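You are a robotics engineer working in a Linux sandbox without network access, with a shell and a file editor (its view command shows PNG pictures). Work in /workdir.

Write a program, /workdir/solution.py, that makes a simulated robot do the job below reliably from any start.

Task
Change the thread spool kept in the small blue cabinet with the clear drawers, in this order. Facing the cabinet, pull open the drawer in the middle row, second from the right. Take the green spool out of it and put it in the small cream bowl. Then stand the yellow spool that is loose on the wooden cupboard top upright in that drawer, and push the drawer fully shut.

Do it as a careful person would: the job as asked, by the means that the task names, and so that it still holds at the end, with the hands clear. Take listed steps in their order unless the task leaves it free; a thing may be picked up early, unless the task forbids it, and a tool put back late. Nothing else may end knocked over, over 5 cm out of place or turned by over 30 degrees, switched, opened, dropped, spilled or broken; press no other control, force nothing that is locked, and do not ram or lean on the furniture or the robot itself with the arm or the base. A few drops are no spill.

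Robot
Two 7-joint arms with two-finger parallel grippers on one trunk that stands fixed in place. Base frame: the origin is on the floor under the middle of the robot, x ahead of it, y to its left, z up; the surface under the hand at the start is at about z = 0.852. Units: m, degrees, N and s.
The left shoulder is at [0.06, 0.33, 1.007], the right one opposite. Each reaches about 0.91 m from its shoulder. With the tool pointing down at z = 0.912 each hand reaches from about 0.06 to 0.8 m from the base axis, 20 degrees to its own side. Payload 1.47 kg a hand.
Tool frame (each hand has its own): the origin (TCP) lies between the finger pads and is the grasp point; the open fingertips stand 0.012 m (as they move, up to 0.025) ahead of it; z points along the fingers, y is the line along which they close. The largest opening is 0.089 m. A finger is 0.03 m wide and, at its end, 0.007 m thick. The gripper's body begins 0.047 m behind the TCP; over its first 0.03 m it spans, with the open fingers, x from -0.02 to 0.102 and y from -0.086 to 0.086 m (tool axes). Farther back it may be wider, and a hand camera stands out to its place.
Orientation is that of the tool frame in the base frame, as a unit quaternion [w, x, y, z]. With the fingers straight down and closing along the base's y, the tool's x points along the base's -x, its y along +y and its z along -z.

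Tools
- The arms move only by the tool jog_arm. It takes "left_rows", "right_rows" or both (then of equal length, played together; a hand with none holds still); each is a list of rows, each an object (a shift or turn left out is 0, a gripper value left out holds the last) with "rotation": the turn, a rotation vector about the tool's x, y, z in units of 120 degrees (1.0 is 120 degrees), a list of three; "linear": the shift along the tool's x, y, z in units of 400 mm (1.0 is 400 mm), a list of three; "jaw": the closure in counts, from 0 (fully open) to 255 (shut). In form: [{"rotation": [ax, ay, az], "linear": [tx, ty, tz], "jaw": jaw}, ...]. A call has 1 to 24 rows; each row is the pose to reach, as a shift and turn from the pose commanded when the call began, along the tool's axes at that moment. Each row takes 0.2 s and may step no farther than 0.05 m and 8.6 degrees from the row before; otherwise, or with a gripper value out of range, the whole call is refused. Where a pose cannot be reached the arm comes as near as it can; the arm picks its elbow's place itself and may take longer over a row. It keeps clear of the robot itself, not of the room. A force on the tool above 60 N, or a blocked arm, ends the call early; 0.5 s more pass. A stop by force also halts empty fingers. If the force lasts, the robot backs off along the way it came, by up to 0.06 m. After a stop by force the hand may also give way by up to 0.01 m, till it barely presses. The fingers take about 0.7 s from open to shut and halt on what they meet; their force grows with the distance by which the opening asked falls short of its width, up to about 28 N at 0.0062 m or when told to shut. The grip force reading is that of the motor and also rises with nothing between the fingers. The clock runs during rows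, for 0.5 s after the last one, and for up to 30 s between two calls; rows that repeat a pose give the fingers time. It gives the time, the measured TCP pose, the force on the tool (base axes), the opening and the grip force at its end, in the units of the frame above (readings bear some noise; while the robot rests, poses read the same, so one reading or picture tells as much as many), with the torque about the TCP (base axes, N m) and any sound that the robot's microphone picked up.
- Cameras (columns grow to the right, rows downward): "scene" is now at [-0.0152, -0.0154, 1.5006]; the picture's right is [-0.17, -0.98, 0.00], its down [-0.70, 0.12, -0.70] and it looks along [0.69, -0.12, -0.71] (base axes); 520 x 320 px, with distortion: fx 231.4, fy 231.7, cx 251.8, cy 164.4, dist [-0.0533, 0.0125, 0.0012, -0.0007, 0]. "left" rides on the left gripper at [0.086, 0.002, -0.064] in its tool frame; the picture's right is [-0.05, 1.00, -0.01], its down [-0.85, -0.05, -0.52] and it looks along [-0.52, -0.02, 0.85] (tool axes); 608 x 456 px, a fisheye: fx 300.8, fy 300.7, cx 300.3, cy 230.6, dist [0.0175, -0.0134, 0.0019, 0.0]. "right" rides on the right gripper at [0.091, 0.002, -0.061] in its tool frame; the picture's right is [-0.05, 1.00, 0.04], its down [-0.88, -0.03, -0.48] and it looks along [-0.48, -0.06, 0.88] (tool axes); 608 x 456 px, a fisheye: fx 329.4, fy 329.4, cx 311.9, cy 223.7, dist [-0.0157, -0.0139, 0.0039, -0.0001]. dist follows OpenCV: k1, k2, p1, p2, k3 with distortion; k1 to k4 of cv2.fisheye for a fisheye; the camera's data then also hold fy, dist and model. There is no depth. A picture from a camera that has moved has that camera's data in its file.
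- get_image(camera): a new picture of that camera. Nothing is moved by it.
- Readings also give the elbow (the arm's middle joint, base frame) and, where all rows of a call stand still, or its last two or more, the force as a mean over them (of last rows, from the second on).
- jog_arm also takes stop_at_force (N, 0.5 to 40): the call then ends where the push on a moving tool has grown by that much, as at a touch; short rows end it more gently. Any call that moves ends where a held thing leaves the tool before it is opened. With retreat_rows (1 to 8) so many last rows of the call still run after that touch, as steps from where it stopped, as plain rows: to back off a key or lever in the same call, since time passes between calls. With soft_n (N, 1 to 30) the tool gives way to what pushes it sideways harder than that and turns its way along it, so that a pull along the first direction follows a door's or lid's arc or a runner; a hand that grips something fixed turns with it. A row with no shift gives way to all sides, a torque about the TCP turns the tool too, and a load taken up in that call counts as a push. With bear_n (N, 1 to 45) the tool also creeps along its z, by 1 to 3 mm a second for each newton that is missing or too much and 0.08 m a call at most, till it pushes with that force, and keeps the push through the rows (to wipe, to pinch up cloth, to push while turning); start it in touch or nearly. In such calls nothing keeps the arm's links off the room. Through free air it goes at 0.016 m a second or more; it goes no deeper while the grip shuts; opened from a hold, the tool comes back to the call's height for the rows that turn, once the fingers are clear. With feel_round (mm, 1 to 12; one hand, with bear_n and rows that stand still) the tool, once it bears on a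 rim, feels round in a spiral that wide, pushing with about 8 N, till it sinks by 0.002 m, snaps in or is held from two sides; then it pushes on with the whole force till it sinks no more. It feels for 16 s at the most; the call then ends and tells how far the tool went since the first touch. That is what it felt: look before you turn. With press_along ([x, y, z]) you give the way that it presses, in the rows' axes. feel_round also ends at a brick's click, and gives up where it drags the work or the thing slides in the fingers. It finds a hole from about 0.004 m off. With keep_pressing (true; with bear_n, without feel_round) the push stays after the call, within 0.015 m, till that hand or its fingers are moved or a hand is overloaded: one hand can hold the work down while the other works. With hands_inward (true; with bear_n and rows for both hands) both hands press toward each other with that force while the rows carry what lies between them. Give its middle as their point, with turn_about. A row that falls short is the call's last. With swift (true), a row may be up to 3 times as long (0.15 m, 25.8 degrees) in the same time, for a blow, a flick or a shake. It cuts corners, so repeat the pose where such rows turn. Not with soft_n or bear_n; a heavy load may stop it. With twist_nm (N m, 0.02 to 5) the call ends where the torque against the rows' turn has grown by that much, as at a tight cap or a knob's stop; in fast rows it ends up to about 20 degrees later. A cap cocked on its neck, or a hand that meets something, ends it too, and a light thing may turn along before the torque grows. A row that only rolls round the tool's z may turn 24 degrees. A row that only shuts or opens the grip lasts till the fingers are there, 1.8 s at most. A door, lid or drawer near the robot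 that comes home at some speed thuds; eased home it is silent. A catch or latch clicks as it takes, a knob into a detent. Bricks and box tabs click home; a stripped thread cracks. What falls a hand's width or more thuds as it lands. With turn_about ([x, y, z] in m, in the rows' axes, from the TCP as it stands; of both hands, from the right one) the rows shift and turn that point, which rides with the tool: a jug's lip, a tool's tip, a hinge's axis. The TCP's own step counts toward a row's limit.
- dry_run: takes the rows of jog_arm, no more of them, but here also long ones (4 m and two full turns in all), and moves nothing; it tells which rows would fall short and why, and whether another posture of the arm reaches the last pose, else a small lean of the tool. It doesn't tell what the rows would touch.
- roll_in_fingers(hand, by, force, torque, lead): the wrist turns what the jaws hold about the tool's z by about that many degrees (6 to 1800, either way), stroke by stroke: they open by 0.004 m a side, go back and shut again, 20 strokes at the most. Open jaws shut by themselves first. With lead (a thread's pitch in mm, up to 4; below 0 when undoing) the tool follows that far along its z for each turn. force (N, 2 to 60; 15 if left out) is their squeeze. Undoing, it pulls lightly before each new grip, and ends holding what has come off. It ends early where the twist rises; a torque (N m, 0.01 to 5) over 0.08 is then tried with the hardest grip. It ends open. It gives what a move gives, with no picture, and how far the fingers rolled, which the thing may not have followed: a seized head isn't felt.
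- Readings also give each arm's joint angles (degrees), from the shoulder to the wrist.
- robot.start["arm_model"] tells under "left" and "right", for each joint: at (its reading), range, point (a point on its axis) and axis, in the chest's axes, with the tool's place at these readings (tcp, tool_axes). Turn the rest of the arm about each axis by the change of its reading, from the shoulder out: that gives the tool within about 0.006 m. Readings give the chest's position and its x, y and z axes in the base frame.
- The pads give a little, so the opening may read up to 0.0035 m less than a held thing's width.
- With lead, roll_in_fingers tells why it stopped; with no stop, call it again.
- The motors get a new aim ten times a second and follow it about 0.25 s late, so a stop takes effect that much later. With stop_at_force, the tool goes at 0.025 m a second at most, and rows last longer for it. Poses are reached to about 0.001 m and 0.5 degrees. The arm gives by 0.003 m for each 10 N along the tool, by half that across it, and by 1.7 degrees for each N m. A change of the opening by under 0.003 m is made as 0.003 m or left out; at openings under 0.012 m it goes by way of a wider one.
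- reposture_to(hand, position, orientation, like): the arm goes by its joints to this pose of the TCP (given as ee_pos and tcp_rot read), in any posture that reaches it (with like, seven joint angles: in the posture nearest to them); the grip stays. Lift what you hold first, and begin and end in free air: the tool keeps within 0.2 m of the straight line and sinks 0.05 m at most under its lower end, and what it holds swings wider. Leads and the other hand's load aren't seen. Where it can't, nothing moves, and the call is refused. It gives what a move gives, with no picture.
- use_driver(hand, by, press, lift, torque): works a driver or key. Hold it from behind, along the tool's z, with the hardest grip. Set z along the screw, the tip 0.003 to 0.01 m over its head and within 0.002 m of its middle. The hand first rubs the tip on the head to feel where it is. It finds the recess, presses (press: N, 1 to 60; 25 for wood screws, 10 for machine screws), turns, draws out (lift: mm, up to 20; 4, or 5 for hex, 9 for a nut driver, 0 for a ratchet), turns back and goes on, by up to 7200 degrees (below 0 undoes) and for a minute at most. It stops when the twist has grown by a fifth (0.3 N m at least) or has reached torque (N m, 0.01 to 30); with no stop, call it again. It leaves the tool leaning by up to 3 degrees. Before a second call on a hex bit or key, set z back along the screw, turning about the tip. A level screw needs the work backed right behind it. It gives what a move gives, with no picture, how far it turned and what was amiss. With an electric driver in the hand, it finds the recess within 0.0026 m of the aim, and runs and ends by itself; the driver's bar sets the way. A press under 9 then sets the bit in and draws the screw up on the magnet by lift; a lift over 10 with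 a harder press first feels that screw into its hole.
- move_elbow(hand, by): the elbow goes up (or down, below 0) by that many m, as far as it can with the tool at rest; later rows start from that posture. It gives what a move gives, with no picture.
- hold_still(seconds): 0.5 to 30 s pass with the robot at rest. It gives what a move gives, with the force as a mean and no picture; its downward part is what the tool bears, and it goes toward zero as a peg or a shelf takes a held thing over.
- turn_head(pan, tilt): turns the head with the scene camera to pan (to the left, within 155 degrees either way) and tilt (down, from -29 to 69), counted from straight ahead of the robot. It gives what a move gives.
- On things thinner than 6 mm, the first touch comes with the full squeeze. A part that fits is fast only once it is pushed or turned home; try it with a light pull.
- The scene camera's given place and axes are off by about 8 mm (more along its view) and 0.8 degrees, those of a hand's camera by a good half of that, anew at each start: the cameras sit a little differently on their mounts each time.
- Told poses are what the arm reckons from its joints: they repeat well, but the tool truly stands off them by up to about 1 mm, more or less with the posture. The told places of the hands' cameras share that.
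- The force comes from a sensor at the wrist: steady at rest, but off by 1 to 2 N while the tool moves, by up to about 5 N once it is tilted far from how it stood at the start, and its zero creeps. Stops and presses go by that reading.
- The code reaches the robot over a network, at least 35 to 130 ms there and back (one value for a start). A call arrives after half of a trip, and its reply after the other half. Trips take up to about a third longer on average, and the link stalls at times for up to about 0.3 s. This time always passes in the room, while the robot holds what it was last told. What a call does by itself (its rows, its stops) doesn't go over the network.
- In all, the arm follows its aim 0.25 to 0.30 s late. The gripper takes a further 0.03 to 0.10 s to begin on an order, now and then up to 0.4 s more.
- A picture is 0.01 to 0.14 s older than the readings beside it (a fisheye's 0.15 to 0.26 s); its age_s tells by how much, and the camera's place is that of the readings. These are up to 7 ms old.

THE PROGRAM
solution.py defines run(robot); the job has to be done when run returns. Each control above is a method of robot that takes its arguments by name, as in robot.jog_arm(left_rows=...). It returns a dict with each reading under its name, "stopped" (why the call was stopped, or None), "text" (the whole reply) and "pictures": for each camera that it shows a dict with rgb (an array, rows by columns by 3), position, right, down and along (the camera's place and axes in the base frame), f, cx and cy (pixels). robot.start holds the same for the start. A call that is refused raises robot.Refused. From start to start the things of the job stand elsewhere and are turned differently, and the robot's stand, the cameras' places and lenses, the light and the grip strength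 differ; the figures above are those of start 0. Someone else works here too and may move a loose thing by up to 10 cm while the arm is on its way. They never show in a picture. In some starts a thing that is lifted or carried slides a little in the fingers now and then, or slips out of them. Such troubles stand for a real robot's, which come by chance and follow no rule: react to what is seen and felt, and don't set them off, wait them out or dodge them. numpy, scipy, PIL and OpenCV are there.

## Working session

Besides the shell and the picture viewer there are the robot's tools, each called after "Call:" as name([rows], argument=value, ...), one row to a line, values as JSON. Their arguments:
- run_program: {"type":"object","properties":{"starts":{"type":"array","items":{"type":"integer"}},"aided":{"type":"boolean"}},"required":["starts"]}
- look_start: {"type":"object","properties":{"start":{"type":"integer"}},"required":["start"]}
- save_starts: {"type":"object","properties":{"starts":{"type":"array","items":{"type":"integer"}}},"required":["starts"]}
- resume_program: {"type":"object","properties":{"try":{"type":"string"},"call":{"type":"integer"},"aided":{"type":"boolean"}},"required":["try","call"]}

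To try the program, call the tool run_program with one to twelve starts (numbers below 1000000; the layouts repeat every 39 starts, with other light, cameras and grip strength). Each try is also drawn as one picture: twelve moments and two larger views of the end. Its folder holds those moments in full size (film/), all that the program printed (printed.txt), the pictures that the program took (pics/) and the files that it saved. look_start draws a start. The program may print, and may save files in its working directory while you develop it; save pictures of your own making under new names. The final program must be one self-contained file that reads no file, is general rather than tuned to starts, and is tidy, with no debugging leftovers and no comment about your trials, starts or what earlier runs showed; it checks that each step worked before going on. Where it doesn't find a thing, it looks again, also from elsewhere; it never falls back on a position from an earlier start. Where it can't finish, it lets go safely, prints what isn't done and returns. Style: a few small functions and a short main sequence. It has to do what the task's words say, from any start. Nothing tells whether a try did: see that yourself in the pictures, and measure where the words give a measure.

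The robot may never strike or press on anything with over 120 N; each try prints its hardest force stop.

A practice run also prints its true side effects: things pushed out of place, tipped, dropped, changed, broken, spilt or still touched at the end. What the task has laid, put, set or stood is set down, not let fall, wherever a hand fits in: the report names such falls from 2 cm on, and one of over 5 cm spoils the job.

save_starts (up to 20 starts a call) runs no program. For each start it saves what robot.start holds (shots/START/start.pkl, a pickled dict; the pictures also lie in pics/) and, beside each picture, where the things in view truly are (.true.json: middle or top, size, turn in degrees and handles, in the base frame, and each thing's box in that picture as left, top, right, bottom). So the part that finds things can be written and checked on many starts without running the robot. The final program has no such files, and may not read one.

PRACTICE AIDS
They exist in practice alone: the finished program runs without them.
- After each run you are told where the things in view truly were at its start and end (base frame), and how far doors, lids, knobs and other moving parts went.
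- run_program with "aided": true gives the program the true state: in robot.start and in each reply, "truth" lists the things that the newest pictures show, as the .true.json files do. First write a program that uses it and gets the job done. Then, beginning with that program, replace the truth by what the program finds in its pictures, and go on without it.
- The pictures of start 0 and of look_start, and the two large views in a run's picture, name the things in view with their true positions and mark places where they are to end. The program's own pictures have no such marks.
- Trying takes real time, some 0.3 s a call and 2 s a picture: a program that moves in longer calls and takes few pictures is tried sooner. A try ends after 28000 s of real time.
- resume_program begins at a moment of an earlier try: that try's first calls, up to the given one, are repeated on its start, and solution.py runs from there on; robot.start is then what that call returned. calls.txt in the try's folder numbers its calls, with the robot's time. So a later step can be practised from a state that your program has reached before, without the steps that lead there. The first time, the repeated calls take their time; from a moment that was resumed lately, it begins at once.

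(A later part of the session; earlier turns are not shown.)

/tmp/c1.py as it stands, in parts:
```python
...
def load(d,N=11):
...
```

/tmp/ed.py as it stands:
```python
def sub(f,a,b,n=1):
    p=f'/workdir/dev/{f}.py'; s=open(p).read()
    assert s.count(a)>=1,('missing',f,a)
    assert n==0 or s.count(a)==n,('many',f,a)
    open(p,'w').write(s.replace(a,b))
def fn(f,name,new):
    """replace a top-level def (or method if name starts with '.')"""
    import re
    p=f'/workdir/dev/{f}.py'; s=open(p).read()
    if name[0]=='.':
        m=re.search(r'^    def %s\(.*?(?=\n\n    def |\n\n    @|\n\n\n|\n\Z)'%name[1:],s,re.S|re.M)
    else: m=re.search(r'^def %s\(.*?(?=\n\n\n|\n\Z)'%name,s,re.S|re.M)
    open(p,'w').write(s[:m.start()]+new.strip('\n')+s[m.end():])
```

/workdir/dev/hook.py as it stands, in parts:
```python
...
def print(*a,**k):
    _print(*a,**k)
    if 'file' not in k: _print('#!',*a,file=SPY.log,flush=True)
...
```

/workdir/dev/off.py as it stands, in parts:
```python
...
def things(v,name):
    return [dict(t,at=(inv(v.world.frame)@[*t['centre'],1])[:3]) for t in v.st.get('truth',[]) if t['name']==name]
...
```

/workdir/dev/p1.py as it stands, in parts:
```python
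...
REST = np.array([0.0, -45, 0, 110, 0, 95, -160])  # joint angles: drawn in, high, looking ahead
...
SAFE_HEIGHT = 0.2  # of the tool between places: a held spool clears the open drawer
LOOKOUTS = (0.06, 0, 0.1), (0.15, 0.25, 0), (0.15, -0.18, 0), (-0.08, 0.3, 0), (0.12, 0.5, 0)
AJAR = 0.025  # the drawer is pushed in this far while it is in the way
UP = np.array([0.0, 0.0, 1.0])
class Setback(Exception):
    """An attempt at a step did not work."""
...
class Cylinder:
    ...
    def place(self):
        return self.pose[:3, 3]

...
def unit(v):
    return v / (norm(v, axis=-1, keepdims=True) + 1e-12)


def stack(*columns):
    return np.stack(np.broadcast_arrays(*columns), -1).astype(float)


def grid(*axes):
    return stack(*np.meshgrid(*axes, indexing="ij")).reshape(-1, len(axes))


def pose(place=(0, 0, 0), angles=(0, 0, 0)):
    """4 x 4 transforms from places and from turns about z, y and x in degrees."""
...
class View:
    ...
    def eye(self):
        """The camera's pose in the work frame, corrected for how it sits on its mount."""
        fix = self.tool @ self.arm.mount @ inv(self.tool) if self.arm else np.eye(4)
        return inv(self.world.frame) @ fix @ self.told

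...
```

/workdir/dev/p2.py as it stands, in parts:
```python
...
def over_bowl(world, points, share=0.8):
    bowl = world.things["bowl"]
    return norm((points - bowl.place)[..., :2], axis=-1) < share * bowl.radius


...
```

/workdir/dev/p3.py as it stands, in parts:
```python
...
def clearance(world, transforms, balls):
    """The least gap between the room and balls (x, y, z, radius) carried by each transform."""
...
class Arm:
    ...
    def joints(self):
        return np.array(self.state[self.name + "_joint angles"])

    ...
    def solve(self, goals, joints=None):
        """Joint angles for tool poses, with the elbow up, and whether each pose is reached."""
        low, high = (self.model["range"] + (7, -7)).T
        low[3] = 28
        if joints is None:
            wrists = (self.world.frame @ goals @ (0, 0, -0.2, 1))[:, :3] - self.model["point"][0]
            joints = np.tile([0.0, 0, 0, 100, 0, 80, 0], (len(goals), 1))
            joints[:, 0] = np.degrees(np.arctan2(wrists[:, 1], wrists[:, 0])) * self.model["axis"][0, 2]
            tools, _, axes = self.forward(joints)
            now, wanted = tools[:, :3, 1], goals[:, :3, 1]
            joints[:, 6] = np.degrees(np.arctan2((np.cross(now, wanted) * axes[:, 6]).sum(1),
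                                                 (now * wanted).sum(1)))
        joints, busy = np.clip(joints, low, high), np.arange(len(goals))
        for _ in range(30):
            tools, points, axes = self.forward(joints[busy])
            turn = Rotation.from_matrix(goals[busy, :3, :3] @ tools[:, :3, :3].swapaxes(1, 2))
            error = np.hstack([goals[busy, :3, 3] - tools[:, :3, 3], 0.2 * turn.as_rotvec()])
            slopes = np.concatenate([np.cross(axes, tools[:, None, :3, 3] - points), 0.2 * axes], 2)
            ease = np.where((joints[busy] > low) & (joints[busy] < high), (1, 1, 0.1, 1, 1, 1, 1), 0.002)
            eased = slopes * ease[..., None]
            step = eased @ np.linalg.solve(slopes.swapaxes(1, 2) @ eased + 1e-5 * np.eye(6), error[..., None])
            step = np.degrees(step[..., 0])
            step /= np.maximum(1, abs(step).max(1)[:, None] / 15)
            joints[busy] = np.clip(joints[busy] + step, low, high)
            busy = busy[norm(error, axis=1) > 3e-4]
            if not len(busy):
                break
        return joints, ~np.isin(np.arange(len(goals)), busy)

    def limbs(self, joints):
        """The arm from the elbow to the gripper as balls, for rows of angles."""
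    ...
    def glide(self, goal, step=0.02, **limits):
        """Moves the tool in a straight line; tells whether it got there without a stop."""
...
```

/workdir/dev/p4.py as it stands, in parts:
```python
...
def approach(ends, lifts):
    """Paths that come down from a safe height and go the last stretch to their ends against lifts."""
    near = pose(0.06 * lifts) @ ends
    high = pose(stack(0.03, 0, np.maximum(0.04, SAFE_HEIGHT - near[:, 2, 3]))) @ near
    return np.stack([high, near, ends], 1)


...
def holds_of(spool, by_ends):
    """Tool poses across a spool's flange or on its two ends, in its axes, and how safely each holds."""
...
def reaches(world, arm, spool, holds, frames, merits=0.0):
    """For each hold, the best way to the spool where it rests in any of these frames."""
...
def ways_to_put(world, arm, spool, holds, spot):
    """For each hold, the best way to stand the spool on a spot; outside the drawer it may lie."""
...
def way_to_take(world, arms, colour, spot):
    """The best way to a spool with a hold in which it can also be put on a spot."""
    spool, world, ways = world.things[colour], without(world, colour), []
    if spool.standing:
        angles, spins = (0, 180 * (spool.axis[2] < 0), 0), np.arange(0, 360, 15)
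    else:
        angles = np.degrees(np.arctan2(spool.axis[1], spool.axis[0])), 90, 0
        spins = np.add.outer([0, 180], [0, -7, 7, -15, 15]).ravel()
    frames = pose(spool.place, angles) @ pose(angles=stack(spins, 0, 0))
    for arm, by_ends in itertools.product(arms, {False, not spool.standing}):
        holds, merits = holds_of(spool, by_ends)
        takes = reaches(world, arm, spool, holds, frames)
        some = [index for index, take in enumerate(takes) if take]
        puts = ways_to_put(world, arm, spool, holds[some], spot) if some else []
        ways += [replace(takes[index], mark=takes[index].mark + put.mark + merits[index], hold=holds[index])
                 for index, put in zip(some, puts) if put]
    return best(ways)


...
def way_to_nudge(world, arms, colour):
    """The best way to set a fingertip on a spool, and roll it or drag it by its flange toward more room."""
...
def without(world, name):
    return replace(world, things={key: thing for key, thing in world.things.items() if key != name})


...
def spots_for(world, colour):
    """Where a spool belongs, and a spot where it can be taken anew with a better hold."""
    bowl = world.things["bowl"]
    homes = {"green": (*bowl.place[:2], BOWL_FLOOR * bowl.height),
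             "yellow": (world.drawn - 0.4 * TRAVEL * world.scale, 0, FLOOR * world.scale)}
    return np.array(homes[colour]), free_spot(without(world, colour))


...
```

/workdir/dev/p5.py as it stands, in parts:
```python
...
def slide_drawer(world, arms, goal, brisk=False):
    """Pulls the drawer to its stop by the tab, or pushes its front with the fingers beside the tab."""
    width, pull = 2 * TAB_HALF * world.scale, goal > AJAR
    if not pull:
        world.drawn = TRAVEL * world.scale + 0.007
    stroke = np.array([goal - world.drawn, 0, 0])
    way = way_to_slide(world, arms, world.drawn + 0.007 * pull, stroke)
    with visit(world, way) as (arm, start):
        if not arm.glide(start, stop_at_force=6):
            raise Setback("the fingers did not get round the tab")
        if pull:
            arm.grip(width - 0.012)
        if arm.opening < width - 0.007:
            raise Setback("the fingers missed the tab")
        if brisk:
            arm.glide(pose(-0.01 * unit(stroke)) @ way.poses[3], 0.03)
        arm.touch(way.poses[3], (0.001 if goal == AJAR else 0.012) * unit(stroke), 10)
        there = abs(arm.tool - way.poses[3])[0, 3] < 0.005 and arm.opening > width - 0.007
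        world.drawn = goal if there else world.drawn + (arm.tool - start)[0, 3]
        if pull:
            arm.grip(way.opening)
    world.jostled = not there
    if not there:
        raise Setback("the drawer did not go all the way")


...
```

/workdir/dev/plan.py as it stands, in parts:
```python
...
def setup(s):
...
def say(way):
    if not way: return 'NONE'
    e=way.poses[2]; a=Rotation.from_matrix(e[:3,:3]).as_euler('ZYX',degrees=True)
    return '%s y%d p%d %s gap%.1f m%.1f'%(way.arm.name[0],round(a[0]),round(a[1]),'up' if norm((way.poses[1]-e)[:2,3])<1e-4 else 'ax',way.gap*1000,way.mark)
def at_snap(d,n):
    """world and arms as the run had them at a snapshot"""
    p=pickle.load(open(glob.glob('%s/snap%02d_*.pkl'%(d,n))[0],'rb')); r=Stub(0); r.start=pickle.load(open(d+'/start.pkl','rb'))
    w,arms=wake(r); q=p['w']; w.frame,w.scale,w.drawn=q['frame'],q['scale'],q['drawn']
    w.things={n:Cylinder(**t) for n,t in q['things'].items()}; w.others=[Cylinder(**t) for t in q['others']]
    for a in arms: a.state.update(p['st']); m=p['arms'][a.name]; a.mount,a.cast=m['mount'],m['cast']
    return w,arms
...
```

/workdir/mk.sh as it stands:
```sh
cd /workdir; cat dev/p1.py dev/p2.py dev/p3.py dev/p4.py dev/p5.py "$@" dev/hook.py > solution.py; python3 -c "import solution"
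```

View /workdir/runs/051_start133/film.png

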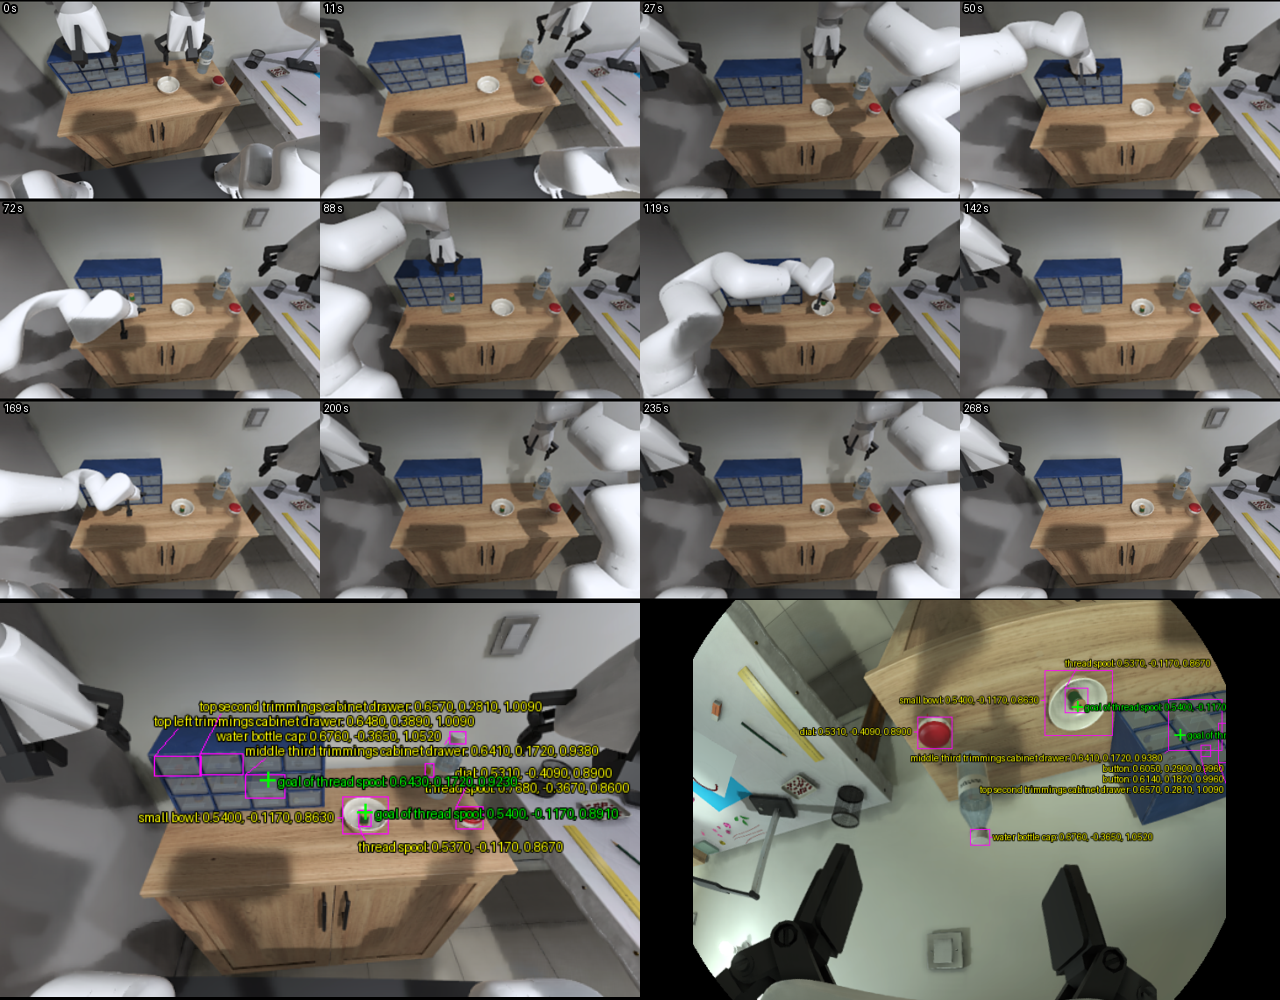

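```bash
cd /workdir && cat > /tmp/e1.py <<'E'
exec(open('/workdir/dev/plan.py').read())
w,arms=at_snap('runs/051_start133',30)
for a in arms: a.state[a.name+'_joint angles']=REST
sp=w.things['yellow']; W=without(w,'yellow'); print(sp.place,[ (o.place,o.radius,o.height) for o in w.others])
holds,mer=holds_of(sp,False); frames=pose(sp.place)@pose(angles=stack(np.arange(0,360,15),0,0))
hold,frame,su=np.int32(grid(range(len(holds)),range(len(frames)),(0,1)).T)
ends=frames[frame]@holds[hold]; paths=approach(ends,np.where(su[:,None],UP,-ends[:,:3,2]))
for arm in arms:
    hand=arm.hand(2*sp.radius+.004)
    G=np.array([clearance(W,paths[:,i],hand) for i in range(3)]).T
    ok=G[:,2]>-0.002
    q,r=arm.solve(paths[ok,0]); q1,r1=arm.solve(paths[ok,1],q); q2,r2=arm.solve(paths[ok,2],q1)
    L=clearance(W,np.eye(4),arm.limbs(q2)); L0=clearance(W,np.eye(4),arm.limbs(q))
    sc=np.minimum(G[ok,1:].min(1),L-.005)*1000-100*(~r2)
    seen=set()
    for i in np.argsort(-sc):
        j=np.where(ok)[0][i]; a=tuple(np.int32(np.round(Rotation.from_matrix(ends[j,:3,:3]).as_euler('ZYX',degrees=True)[:2])))+(su[j],)
        if a in seen: continue
        seen.add(a); print(arm.name,[int(x) for x in a],np.round(G[j]*1000,1),'limb',round(L0[i]*1000),round(L[i]*1000),r[i],r1[i],r2[i],np.int32(q2[i]))
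        if len(seen)>9: break
E
python3 /tmp/e1.py 2>&1 | grep -v Warn
```

```text
[-0.136  0.545  0.021] [(array([-0.052,  0.543,  0.118]), np.float64(0.04221478271419015), np.float64(0.23500000000000015)), (array([0.1  , 0.572, 0.038]), np.float64(0.03581478271419015), np.float64(0.07500000000000001))]
left [-105, 20, 0] [-3.2 -4.9  0.1] limb 4 -13 False False False [ 41  81  11  28   7  47 117]
left [75, -20, 0] [-3.2 -4.9  0.1] limb 4 -13 False False False [ 41  81  11  28   7  47 -62]
left [-105, 20, 1] [-9.   0.1  0.1] limb 18 -13 False False False [ 41  81  10  28   8  47 117]
left [75, -20, 1] [-9.   0.1  0.1] limb 18 -13 False False False [ 41  81  10  28   8  47 -62]
left [60, -20, 0] [ -3.5 -11.8  -1.6] limb 10 -14 False False False [ 41  81  12  28   7  49 -76]
left [60, -20, 1] [-9.  -1.6 -1.6] limb 25 -14 False False False [ 41  81  12  28   8  49 -76]
left [-45, 0, 0] [-9.  -1.5 -1.5] limb 46 -16 False False False [  43   81   12   28  -12   55 -168]
left [-45, 0, 1] [-9.  -1.5 -1.5] limb 46 -16 False False False [  43   81   12   28  -12   55 -168]
left [60, -10, 1] [-9.   0.4  0.4] limb 27 -18 False False False [ 44  81   0  28  10  52 -75]
left [-120, 10, 1] [-9.  -0.2 -0.2] limb 27 -18 False False False [ 44  81   0  28  10  52 104]
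right [90, -70, 0] [12.7  6.5  6.5] limb 39 21 True False True [ 33  86 -69  34   0  83  96]
right [90, -70, 1] [-7.   6.5  6.5] limb 51 21 True True True [ 17  76  -1  30 -65  95 110]
right [90, -60, 0] [11.7  6.5  6.5] limb 51 21 True False True [ 33  78 -57  40  -4  80  97]
right [90, -60, 1] [-7.   6.5  6.5] limb 51 21 True True True [ 16  69  -1  37 -56  89 110]
right [90, -50, 1] [-7.   5.4  5.4] limb 51 21 True True True [ 14  64  -1  41 -48  86 107]
right [90, -50, 0] [6.5 6.5 5.4] limb 51 21 True False True [ 25  66 -31  43 -21  79 100]
right [-90, 50, 0] [3.7 6.5 0.5] limb 51 21 True False True [ 24  66 -30  43 -22  79 -79]
right [-90, 50, 1] [-8.9  2.1  0.5] limb 51 21 True True True [ 13  64  -1  41 -48  86 -72]
right [-105, -70, 0] [ 8.1 25.6 -1. ] limb 109 6 False False True [-37  87  68  30   0  86 -97]
right [-90, 40, 0] [ 0.8  6.5 -1.2] limb 51 21 True False True [ 14  60  -7  44 -33  80 -77]
```

```bash
cd /workdir && cat /tmp/cov2.py | head -40; nproc; cat dev/off.py | head -30
```

```text
import os; os.environ['OMP_NUM_THREADS']=os.environ['OPENBLAS_NUM_THREADS']='1'
exec(open('/workdir/dev/plan.py').read())
from multiprocessing import Pool
def one(a):
    s,fx,fy,hd=a; w,arms,now=setup(s); k=w.scale; r,h=.0148*k,.046*k
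    c,sn=abs(np.cos(np.radians(hd))),abs(np.sin(np.radians(hd))); ex,ey=h/2*c+r*sn,h/2*sn+r*c
    lo,hi=(TRAVEL-WALL-INNER_LENGTH)*k+ex,(TRAVEL-WALL)*k-ex
    w.things.pop('green',0)
    w.things['yellow']=sp=Cylinder(pose((np.clip(fx,lo,hi),fy*(INNER_HALF*k-ey),FLOOR*k+r),(hd,90,0)),r,h)
    for c in (1,):
        way=way_to_take(w,arms,'yellow',spots_for(w,'yellow')[c])
        if way: return 'RE'[int(sp.span(way.poses[2])>.04)]+'%d'%min(9,way.gap*1000)
    way=way_to_nudge(w,arms,'yellow')
    return 'n.' if way else '--'
X=[0,.02,.035,.05,.065,.08,.095,.2]; Y=[0,.3,.6,1]; H=[0,30,60,90,135]
for s in map(int,sys.argv[1:]):
    with Pool() as p: R=np.reshape(p.map(one,[(s,x,y,h) for y in Y for h in H for x in X],1),(len(Y),len(H),-1))
    print(s,H)
    for y,r in zip(Y,R): print('%.1f'%y,' | '.join(' '.join(q) for q in r))
2
import sys,pickle,time,json,glob; sys.path.insert(0,'/workdir/dev')
from vis0 import true_cab,cab_from,load,save,truth
for _p in '12': exec(compile(open(f'/workdir/dev/p{_p}.py').read(),f'/workdir/dev/p{_p}.py','exec'))
class FakeArm:
    def __init__(s,world,name): s.world=world; s.name=name; s.mount=np.eye(4)
    def at(s,st):
        q=st[s.name+'_tcp_rot']; T=pose(st[s.name+'_ee_pos']); T[:3,:3]=Rotation.from_quat([*q[1:],q[0]]).as_matrix()
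        s.tool=inv(s.world.frame)@T; s.opening=st[s.name+'_opening']; return s
def cab_err(w,x):
    E=inv(pose(x[:3],(np.degrees(x[3]),0,0)))@w.frame
    return np.r_[(moved(E,np.array([[0,0,0.115*w.scale]]))[0]-[0,0,0.115*x[4]])*1000,np.degrees(E[1,0]),(w.scale/x[4]-1)*100]
import re,os
np.set_printoptions(precision=3,suppress=True,linewidth=200)
def true_world(s):
    x=true_cab(s); w=World(); w.frame=pose(x[:3],(np.degrees(x[3]),0,0)); w.scale=x[4]; return w
def run_views(d,cal=True):
    s=int(d.rstrip('/').split('start')[-1]); w=true_world(s)
    arms={n:FakeArm(w,n) for n in('left','right')}; V=[]
    for f in sorted(glob.glob(d+'/snap*.pkl')):
        p=pickle.load(open(f,'rb')); a=arms[p['cam']].at(p['st']) if p['cam'] in arms else None
        v=View(p['pic'],w,a); v.st=p['st']; v.name=f[5:].replace('.pkl','').replace('start','s').replace('snap',''); V.append(v)
    for a in arms.values():
        vs=[v for v in V if v.arm is a and v.opening>0.08][:3]
        if vs and cal: calibrate(a,vs)
        if vs: a.cast=np.nanmedian([[v.reader(t)(drawer_outlines(0.012)[1::2]*w.scale) for t in v.tints] for v in vs],(0,2))
    for v in V:
        if v.arm: v.hidden[:]=0; v.hide_fingers()
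    return s,w,V
def things(v,name):
    return [dict(t,at=(inv(v.world.frame)@[*t['centre'],1])[:3]) for t in v.st.get('truth',[]) if t['name']==name]
```

```bash
cd /workdir && cat > /tmp/cov4.py <<'E'
import os; os.environ['OMP_NUM_THREADS']=os.environ['OPENBLAS_NUM_THREADS']='1'
exec(open('/workdir/dev/plan.py').read())
from multiprocessing import Pool
def mk(v):
    def approach(ends,lifts):
        near = pose(0.06 * lifts) @ ends
        dz=np.maximum(0.04, SAFE_HEIGHT - near[:, 2, 3])
        sh={0:stack(0.03,0,dz),1:stack(0.03*(ends[:,0,3]>-0.03),0,dz),2:stack(*np.clip(-0.09*ends[:,:2,2],-.03,.03).T,dz)}[v]
        return np.stack([pose(sh)@near,near,ends],1)
    return approach
def one(a):
    s,x,y,v=a; w,arms,now=setup(s); k=w.scale; r,h=.0148*k,.043*k
    if v<3: globals()['approach']=mk(v)
    w.things.pop('green',0); w.others[0]=Cylinder(pose((-0.048*k,0.542*k,0)),.033*k+.0094,.235*k)
    if norm(np.array([x,y])*k-w.others[0].place[:2])<.055*k or over_bowl(w,np.array([x,y,0])*k,1.25): return ' #'
    w.things['yellow']=Cylinder(pose((x*k,y*k,h/2)),r,h)
    way=way_to_take(w,arms,'yellow',spots_for(w,'yellow')[1])
    if way: return ' %d'%min(9,way.gap*1000)
    return ' n' if way_to_nudge(w,arms,'yellow') else ' -'
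X=[-.155,-.135,-.11,-.08,-.04]; Y=[.2,.23,.3,.44,.48,.51,.545,.58,.62]; V=eval(sys.argv[1])
for s in map(int,sys.argv[2:]):
    with Pool() as p: R=np.reshape(p.map(one,[(s,x,y,v) for x in X for v in V for y in Y],1),(len(X),len(V),-1))
    print(s)
    for x,r in zip(X,R): print('%.3f'%x,' |'.join(''.join(q) for q in r))
E
time python3 /tmp/cov4.py 0,1,2 16 3 2>&1 | grep -v Warn
python3 - <<'E' 2>&1 | grep -v Warn
exec(open('/workdir/dev/plan.py').read())
print(' '.join('%d:%s'%(s,np.int32(w.things['yellow'].place[:2]/w.scale*1000).tolist()) for s in range(39) for w in [setup(s)[0]] if 'yellow' in w.things))
E
```

```text
16
-0.155  7 9 9 9 9 2 2 3 9 | 7 9 9 9 7 2 3 4 9 | 7 9 9 9 7 2 3 3 9
-0.135  8 9 9 9 8 5 - 5 9 | 9 9 9 9 9 5 - 6 9 | 6 9 9 9 9 5 - 6 9
-0.110  9 9 9 9 9 2 - 3 9 | 6 9 9 9 9 2 - 2 9 | 8 9 9 9 9 2 - 2 9
-0.080  9 9 9 9 5 # # # 9 | 9 9 9 9 6 # # # 9 | 9 9 9 9 6 # # # 9
-0.040  9 9 9 9 5 # # # 9 | 9 9 9 9 5 # # # 9 | 9 9 9 9 5 # # # 9
3
-0.155  - - - - - - - - - | - - - - - - - - - | - - - - - - - - -
-0.135  - - - - - - - - - | - - - - - - - - - | - - - - - - - - -
-0.110  - - 9 6 - - - - - | - - 9 6 - - - - - | - - 9 6 - - - - -
-0.080  4 9 9 9 3 # # # 6 | 4 9 9 9 3 # # # 6 | 4 9 9 9 3 # # # 6
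-0.040  5 9 9 9 3 # # # 7 | 5 9 9 9 3 # # # 7 | 5 9 9 9 3 # # # 7
0:[-33, 234] 1:[207, 70] 2:[64, -72] 3:[-74, 317] 4:[206, 238] 5:[79, 512] 6:[-43, 390] 7:[129, 78] 8:[-155, 222] 9:[-30, 272] 10:[210, 332] 11:[206, 499] 12:[24, 260] 13:[-40, 438] 14:[-1, 218] 15:[131, 580] 16:[-132, 548] 17:[217, 297] 18:[191, 235] 19:[0, 242] 20:[206, 105] 21:[-25, 371] 22:[50, 138] 23:[24, 150] 24:[38, 202] 25:[-45, 233] 26:[228, 507] 27:[227, 475] 28:[211, 321] 29:[-9, 210] 30:[206, 525] 31:[175, 185] 32:[205, -41] 33:[54, 385] 34:[160, 203] 35:[189, 569] 36:[-24, 293] 37:[-64, 392] 38:[168, 112]
real	3m36.357s
user	6m54.047s
sys	0m9.616s
```

```bash
cd /workdir && cat > /tmp/e2.py <<'E'
exec(open('/workdir/dev/plan.py').read())
def dbg(s,x,y):
    w,arms,now=setup(s); k=w.scale; r,h=.0148*k,.043*k
    w.things.pop('green',0); w.others[0]=Cylinder(pose((-0.048*k,0.542*k,0)),.033*k+.0094,.235*k)
    sp=w.things['yellow']=Cylinder(pose((x*k,y*k,h/2)),r,h); W=without(w,'yellow')
    print(s,k,'robot',inv(w.frame)[:3,3],'spool in base',(w.frame@[*sp.place,1])[:3])
    holds,mer=holds_of(sp,False); frames=pose(sp.place)@pose(angles=stack(np.arange(0,360,15),0,0))
    hold,frame,su=np.int32(grid(range(len(holds)),range(len(frames)),(1,)).T)
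    ends=frames[frame]@holds[hold]; near=pose(.06*UP)@ends
    paths=np.stack([pose(stack(0,0,SAFE_HEIGHT-near[:,2,3]))@near,near,ends],1)
    for arm in arms[1:]:
        hand=arm.hand(2*sp.radius+.004)
        G=np.array([clearance(W,paths[:,i],hand) for i in range(3)]).T
        ok=G.min(1)>0.002
        q,r=arm.solve(paths[ok,0]); q1,r1=arm.solve(paths[ok,1],q); q2,r2=arm.solve(paths[ok,2],q1)
        L=np.array([clearance(W,np.eye(4),arm.limbs(z)) for z in (q,q1,q2)]).T
        sc=np.minimum(G[ok].min(1),L.min(1)-.005)*1000-100*(~r2)-50*(~r)
        seen=set()
        for i in np.argsort(-sc):
            j=np.where(ok)[0][i]; a=tuple(np.int32(np.round(Rotation.from_matrix(ends[j,:3,:3]).as_euler('ZYX',degrees=True)[:2])))
            if a in seen: continue
            seen.add(a); print(arm.name,[int(x) for x in a],np.round(G[j]*1000,1),'limb',np.int32(L[i]*1000),r[i],r1[i],r2[i],np.int32(q2[i]),'put',say(ways_to_put(W,arm,sp,holds[hold[j]][None],spots_for(w,'yellow')[1])[0]),'take',say(reaches(W,arm,sp,holds[hold[j]][None],frames)[0]))
            if len(seen)>5: break
dbg(16,-.135,.545); dbg(3,-.135,.3)
E
python3 /tmp/e2.py 2>&1 | grep -v Warn
```

```text
16 0.9997766368916502 robot [ 0.6    0.115 -0.839] spool in base [ 0.77  -0.364  0.86 ]
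right [90, -70] [7.2 7.2 7.2] limb [29 22 22] False True True [ 30  88 -68  29   0  85  97] put r y165 p-70 up gap12.0 m4.4 take NONE
right [90, -60] [7.2 7.2 7.2] limb [32 22 22] False True True [ 33  81 -64  38   3  80  94] put r y165 p-60 up gap12.0 m4.5 take NONE
right [90, -50] [5.8 5.8 5.8] limb [35 22 22] False True True [ 31  74 -55  41   2  78  92] put r y-120 p-50 up gap12.0 m4.7 take NONE
right [-90, 50] [5.8 5.8 5.8] limb [35 23 23] False True True [ 31  74 -55  41   2  78 -87] put r y-15 p50 up gap6.2 m4.1 take NONE
right [-90, -60] [7.2 7.2 7.2] limb [22 29 31] False False False [ -31   81   58   28    0   92 -102] put r y-120 p-60 up gap12.0 m4.7 take NONE
right [-90, -50] [7.2 7.2 7.2] limb [20 23 28] False False False [ -28   77   49   28    0   91 -102] put r y-75 p-50 up gap11.8 m4.8 take NONE
3 0.9685526080145288 robot [ 0.878  0.08  -0.826] spool in base [ 0.991 -0.28   0.847]
right [-15, 20] [44.1 44.1 33.4] limb [106 104  54] False False False [   3   79    0   28   -9   46 -152] put r y0 p20 up gap12.0 m4.9 take NONE
right [0, 20] [46.2 46.2 33.4] limb [92 92 49] False False False [   2   79    4   28   -8   46 -168] put r y0 p20 up gap12.0 m4.9 take NONE
right [-30, 20] [42.4 42.4 33.4] limb [106 103  52] False False False [   4   79   -4   28   -9   48 -136] put r y0 p20 up gap12.0 m4.9 take NONE
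right [15, 20] [44.1 44.1 33.4] limb [114 100  49] False False False [  2  79  -2  28   6  46 168] put r y0 p20 up gap12.0 m4.9 take NONE
right [30, 20] [42.4 42.4 33.4] limb [102 102  53] False False False [  2  79   0  28   9  47 151] put r y0 p20 up gap12.0 m4.9 take NONE
right [-15, 30] [46.6 46.6 32.5] limb [97 95 61] False False False [   5   79   -8   28   -6   40 -151] put r y0 p30 up gap12.0 m4.9 take NONE
```

```bash
cd /workdir && cat > /tmp/e3.py <<'E'
import os; os.environ['OMP_NUM_THREADS']=os.environ['OPENBLAS_NUM_THREADS']='1'
exec(open('/workdir/dev/plan.py').read())
from multiprocessing import Pool
src=open('/workdir/dev/p3.py').read(); s4=open('/workdir/dev/p4.py').read()
def one(a):
    lo,it,sh=a
    exec(src.replace('low[3] = 28','low[3] = %d'%lo).replace('range(30)','range(%d)'%it),globals())
    exec(s4.replace('high = pose(stack(0.03, 0,','high = pose(stack(%s, 0,'%sh),globals())
    out=[]; t=time.time()
    for s,x,y in [(16,-.135,.545),(16,-.12,.545),(16,-.13,.53)]:
        w,arms,now=setup(s); k=w.scale; r,h=.0148*k,.043*k
        w.things.pop('green',0); w.others[0]=Cylinder(pose((-0.052*k,0.542*k,0)),.033*k+.0094,.235*k)
        sp=w.things['yellow']=Cylinder(pose((x*k,y*k,h/2)),r,h)
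        way=way_to_take(w,arms[1:],'yellow',spots_for(w,'yellow')[1]); out.append(say(way)+(str(np.int32(way.joints)) if way else ''))
    return a,out,round(time.time()-t)
with Pool() as p:
    for r in p.map(one,[(28,30,.015),(28,60,0),(20,30,0),(20,30,.015),(15,30,0),(24,30,.01)],1): print(r)
print(setup(16)[1][1].model['range'])
E
python3 /tmp/e3.py 2>&1 | grep -v Warn; cat runs/0[1-5]*/log.txt | grep -oE 'q\[ *-?[0-9]+ +-?[0-9]+ +-?[0-9]+ +-?[0-9]+' | awk '{print $NF}' | sort -n | uniq -c | head -12 | tr '\n' ';'; cat runs/0[0-5]*/log.txt | grep REFUSED | cut -d' ' -f2- | cut -c1-110 | sed 's/[0-9.]\+/N/g' | sort | uniq -c | sort -rn | head
```

```text
((28, 30, 0.015), ['NONE', 'NONE', 'r y105 p-60 ax gap2.0 m-9.5[ 22  36  -1  70 -60  82 106]'], 1)
((28, 60, 0), ['NONE', 'NONE', 'r y105 p-70 up gap5.4 m-8.4[ 19  41  -1  68 -70  81 108]'], 1)
((20, 30, 0), ['NONE', 'NONE', 'r y105 p-70 up gap5.4 m-8.4[ 19  41  -1  68 -70  81 108]'], 1)
((20, 30, 0.015), ['NONE', 'NONE', 'r y105 p-60 ax gap2.0 m-9.5[ 22  36  -1  70 -60  82 106]'], 1)
((15, 30, 0), ['NONE', 'NONE', 'r y105 p-70 up gap5.4 m-8.4[ 19  41  -1  68 -70  81 108]'], 1)
((24, 30, 0.01), ['NONE', 'NONE', 'r y105 p-60 ax gap2.0 m-9.5[ 22  38  -1  68 -59  82 105]'], 1)
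[[-175.  175.]
 [-116.  118.]
 [-175.  175.]
 [  -3.  181.]
 [-175.  175.]
 [ -95.  178.]
 [-175.  175.]]
      1 18;      2 19;      5 20;      2 21;      3 22;      2 23;      2 24;      2 25;      1 28;      1 29;      2 30;      2 32;     30 reposture_to REFUSED it found no way there; nothing moved
```

```bash
cd /workdir && cat > /tmp/e4.py <<'E'
exec(open('/workdir/dev/plan.py').read())
src=open('/workdir/dev/p3.py').read()
exec(src.replace("            busy = busy[norm(error, axis=1) > 3e-4]","            _%3==0 and print(_,np.int32(joints[0]),norm(error,axis=1)); busy = busy[norm(error, axis=1) > 3e-4]"),globals())
w,arms,now=setup(16); arm=arms[1]
print(arm.model['point'],arm.model['axis'],arm.model['at'])
for x in (-.135,-.105):
    print(arm.solve(pose([(x,.54,.2)],[(90,-60,180)])))
E
python3 /tmp/e4.py 2>&1 | grep -v Warn
```

```text
[[ 0.06  -0.33   0.   ]
 [ 0.06  -0.33   0.   ]
 [ 0.006 -0.42   0.273]
 [ 0.045 -0.39   0.291]
 [ 0.303 -0.195  0.427]
 [ 0.303 -0.195  0.427]
 [ 0.363 -0.147  0.33 ]] [[ 0.     0.     1.   ]
 [-0.859  0.513  0.   ]
 [-0.184 -0.309  0.933]
 [-0.639  0.759  0.125]
 [ 0.767  0.617  0.176]
 [-0.627  0.779  0.   ]
 [ 0.001  0.001 -1.   ]] [  59.17  -21.08  -20.31   99.63   -7.28  100.12 -141.17]
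0 [ 13  11   0  87 -15  82 101] [0.345]
3 [ 16  51  -1  43 -51  96 101] [0.097]
6 [ 16  62  -4  28 -55  97  95] [0.11]
9 [ 20  64 -18  28 -43  93  93] [0.01]
12 [ 22  65 -32  28 -30  92  90] [0.009]
15 [ 25  67 -44  28 -20  90  88] [0.009]
18 [ 26  68 -52  28 -12  90  87] [0.009]
21 [ 27  69 -57  28  -7  90  85] [0.009]
24 [ 27  70 -60  28  -4  90  85] [0.009]
27 [ 27  70 -62  28  -2  89  84] [0.009]
(array([[ 27.922,  71.002, -63.453,  28.   ,  -1.83 ,  89.965,  84.533]]), array([False]))
0 [ 13  10   0  89 -15  82 101] [0.327]
3 [ 16  49  -1  50 -57  94 104] [0.081]
6 [ 16  51  -1  47 -57  94 102] [0.]
(array([[ 16.41 ,  51.271,  -1.363,  47.089, -57.657,  94.674, 102.454]]), array([ True]))
```

```bash
cd /workdir && cat > /tmp/e3.py <<'E'
import os; os.environ['OMP_NUM_THREADS']=os.environ['OPENBLAS_NUM_THREADS']='1'
exec(open('/workdir/dev/plan.py').read())
from multiprocessing import Pool
s4=open('/workdir/dev/p4.py').read()
def one(a):
    st,sh,H=a
    exec(s4.replace('0), np.arange(0, 360, 15)','0), np.arange(0, 360, %s)'%st).replace('high = pose(stack(0.03, 0,','high = pose(stack(%s, 0,'%sh),globals()); globals()['SAFE_HEIGHT']=H
    out=[]; t=time.time()
    for s,x,y,bx in [(16,-.135,.545,-.052),(16,-.133,.548,-.055),(16,-.135,.545,-.045),(16,-.12,.545,-.045)]:
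        w,arms,now=setup(s); k=w.scale; r,h=.0148*k,.043*k
        w.things.pop('green',0); w.others[0]=Cylinder(pose((bx*k,0.542*k,0)),.033*k+.0094,.235*k)
        sp=w.things['yellow']=Cylinder(pose((x*k,y*k,h/2)),r,h)
        way=way_to_take(w,arms[1:],'yellow',spots_for(w,'yellow')[1]); out.append(say(way))
    return a,out,round(time.time()-t)
with Pool() as p:
    for r in p.map(one,[(st,sh,H) for st in (7.5,5) for sh,H in ((.03,.2),(.01,.2),(0,.2),(0,.16))],1): print(r)
E
python3 /tmp/e3.py 2>&1 | grep -v Warn
python3 - <<'E'
import glob,pickle,numpy as np,re
E=[]
for d in sorted(glob.glob('/workdir/runs/05[01]_*')):
    t=None
    for f in sorted(glob.glob(d+'/snap*.pkl'))[:12]:
        p=pickle.load(open(f,'rb')); t=next((q for q in p['st']['truth'] if q['name']=='water bottle'),t)
    F=np.linalg.inv(p['w']['frame']); c=(F@[*t['centre'],1])[:3]
    o=min(p['w']['others'],key=lambda o:np.linalg.norm(o['pose'][:2,3]-c[:2]))
    print(d[-3:],np.int32(np.r_[c[:2],o['pose'][:2,3]-c[:2],o['radius']-t['size'][0]/2,o['height']-t['size'][2]]*1000).tolist(),end=' ')
E
```

```text
((7.5, 0.03, 0.2), ['NONE', 'NONE', 'r y98 p-60 ax gap2.2 m-9.5', 'r y90 p-60 ax gap3.6 m-9.1'], 1)
((7.5, 0.01, 0.2), ['NONE', 'NONE', 'r y98 p-60 ax gap2.2 m-9.5', 'NONE'], 2)
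((7.5, 0, 0.2), ['r y98 p-70 up gap3.0 m-9.0', 'NONE', 'r y98 p-70 up gap5.8 m-8.3', 'r y90 p-70 up gap2.7 m-8.1'], 2)
((7.5, 0, 0.16), ['r y98 p-70 up gap3.0 m-9.0', 'NONE', 'r y98 p-70 up gap5.8 m-8.3', 'r y90 p-70 up gap2.7 m-8.1'], 2)
((5, 0.03, 0.2), ['r y95 p-60 ax gap2.7 m-9.3', 'NONE', 'r y95 p-60 ax gap5.7 m-8.5', 'r y90 p-60 ax gap3.6 m-9.1'], 2)
((5, 0.01, 0.2), ['r y95 p-60 ax gap2.7 m-9.3', 'NONE', 'r y95 p-70 up gap4.8 m-8.5', 'NONE'], 3)
((5, 0, 0.2), ['r y95 p-70 up gap6.2 m-8.3', 'r y95 p-80 up gap2.3 m-10.8', 'r y95 p-70 up gap5.5 m-7.6', 'r y90 p-70 up gap2.7 m-8.1'], 4)
((5, 0, 0.16), ['r y95 p-70 up gap6.2 m-8.3', 'r y95 p-80 up gap2.3 m-10.8', 'r y95 p-70 up gap5.5 m-7.6', 'r y90 p-70 up gap2.7 m-8.1'], 3)
117 [-46, 537, -8, 7, 7, 22] 118 [-38, 477, -2, 2, 8, 46] 119 [-44, 545, -7, 8, 9, 27] 120 [-41, 521, -2, 3, 9, 38] 121 [-43, 545, -6, 4, 10, 32] 122 [-39, 489, -4, 6, 10, 58] 123 [-42, 507, -3, 6, 5, 21] 124 [-45, 546, -2, 6, 5, 7] 125 [-41, 526, 0, 4, 10, 40] t86 [-38, 526, -3, 2, 10, 40] 126 [-45, 540, -3, 4, 7, 21] 127 [-45, 545, -4, 7, 6, 12] 128 [-38, 472, -3, 4, 10, 61] 129 [-39, 476, -2, 2, 8, 49] 130 [-44, 532, -6, 5, 8, 26] 131 [-42, 522, -5, 5, 10, 42] 132 [-40, 493, -3, 4, 6, 33] 133 [-44, 536, -7, 5, 7, 17] 134 [-40, 477, 0, 2, 10, 60] 135 [-39, 485, 9, -4, 9, 52] 136 [-45, 528, -3, 4, 8, 30] 137 [-44, 523, -3, 5, 7, 23] 
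```

```bash
cd /workdir && cat > /tmp/x.py <<'E'
exec(open('/tmp/ed.py').read())
sub('p4','0), np.arange(0, 360, 15)','0), np.arange(0, 360, 5)')
sub('p4','''    high = pose(stack(0.03, 0, np.maximum(0.04, SAFE_HEIGHT - near[:, 2, 3]))) @ near
''','''    outward = 0.03 * (ends[:, 0, 3] > -0.03)  # away from the cabinet's front
    high = pose(stack(outward, 0, np.maximum(0.04, SAFE_HEIGHT - near[:, 2, 3]))) @ near
''')
sub('p5','''            raise Setback("the fingers missed the tab")
''','''            raise Setback("the fingers missed the tab")
        if world.drawn < CATCH_REACH:
            arm.glide(pose(CATCH_REACH * unit(stroke)) @ start, 0.001, stop_at_force=40)
''')
sub('p1','''AJAR = 0.025''','''CATCH_REACH = 0.015  # the shut drawer has to be pulled firmly till it is this far from its catch
AJAR = 0.025''')
E
grep -c CATCH_REACH dev/p1.py; python3 /tmp/x.py && sh mk.sh && echo ok
```

```text
0
ok
```

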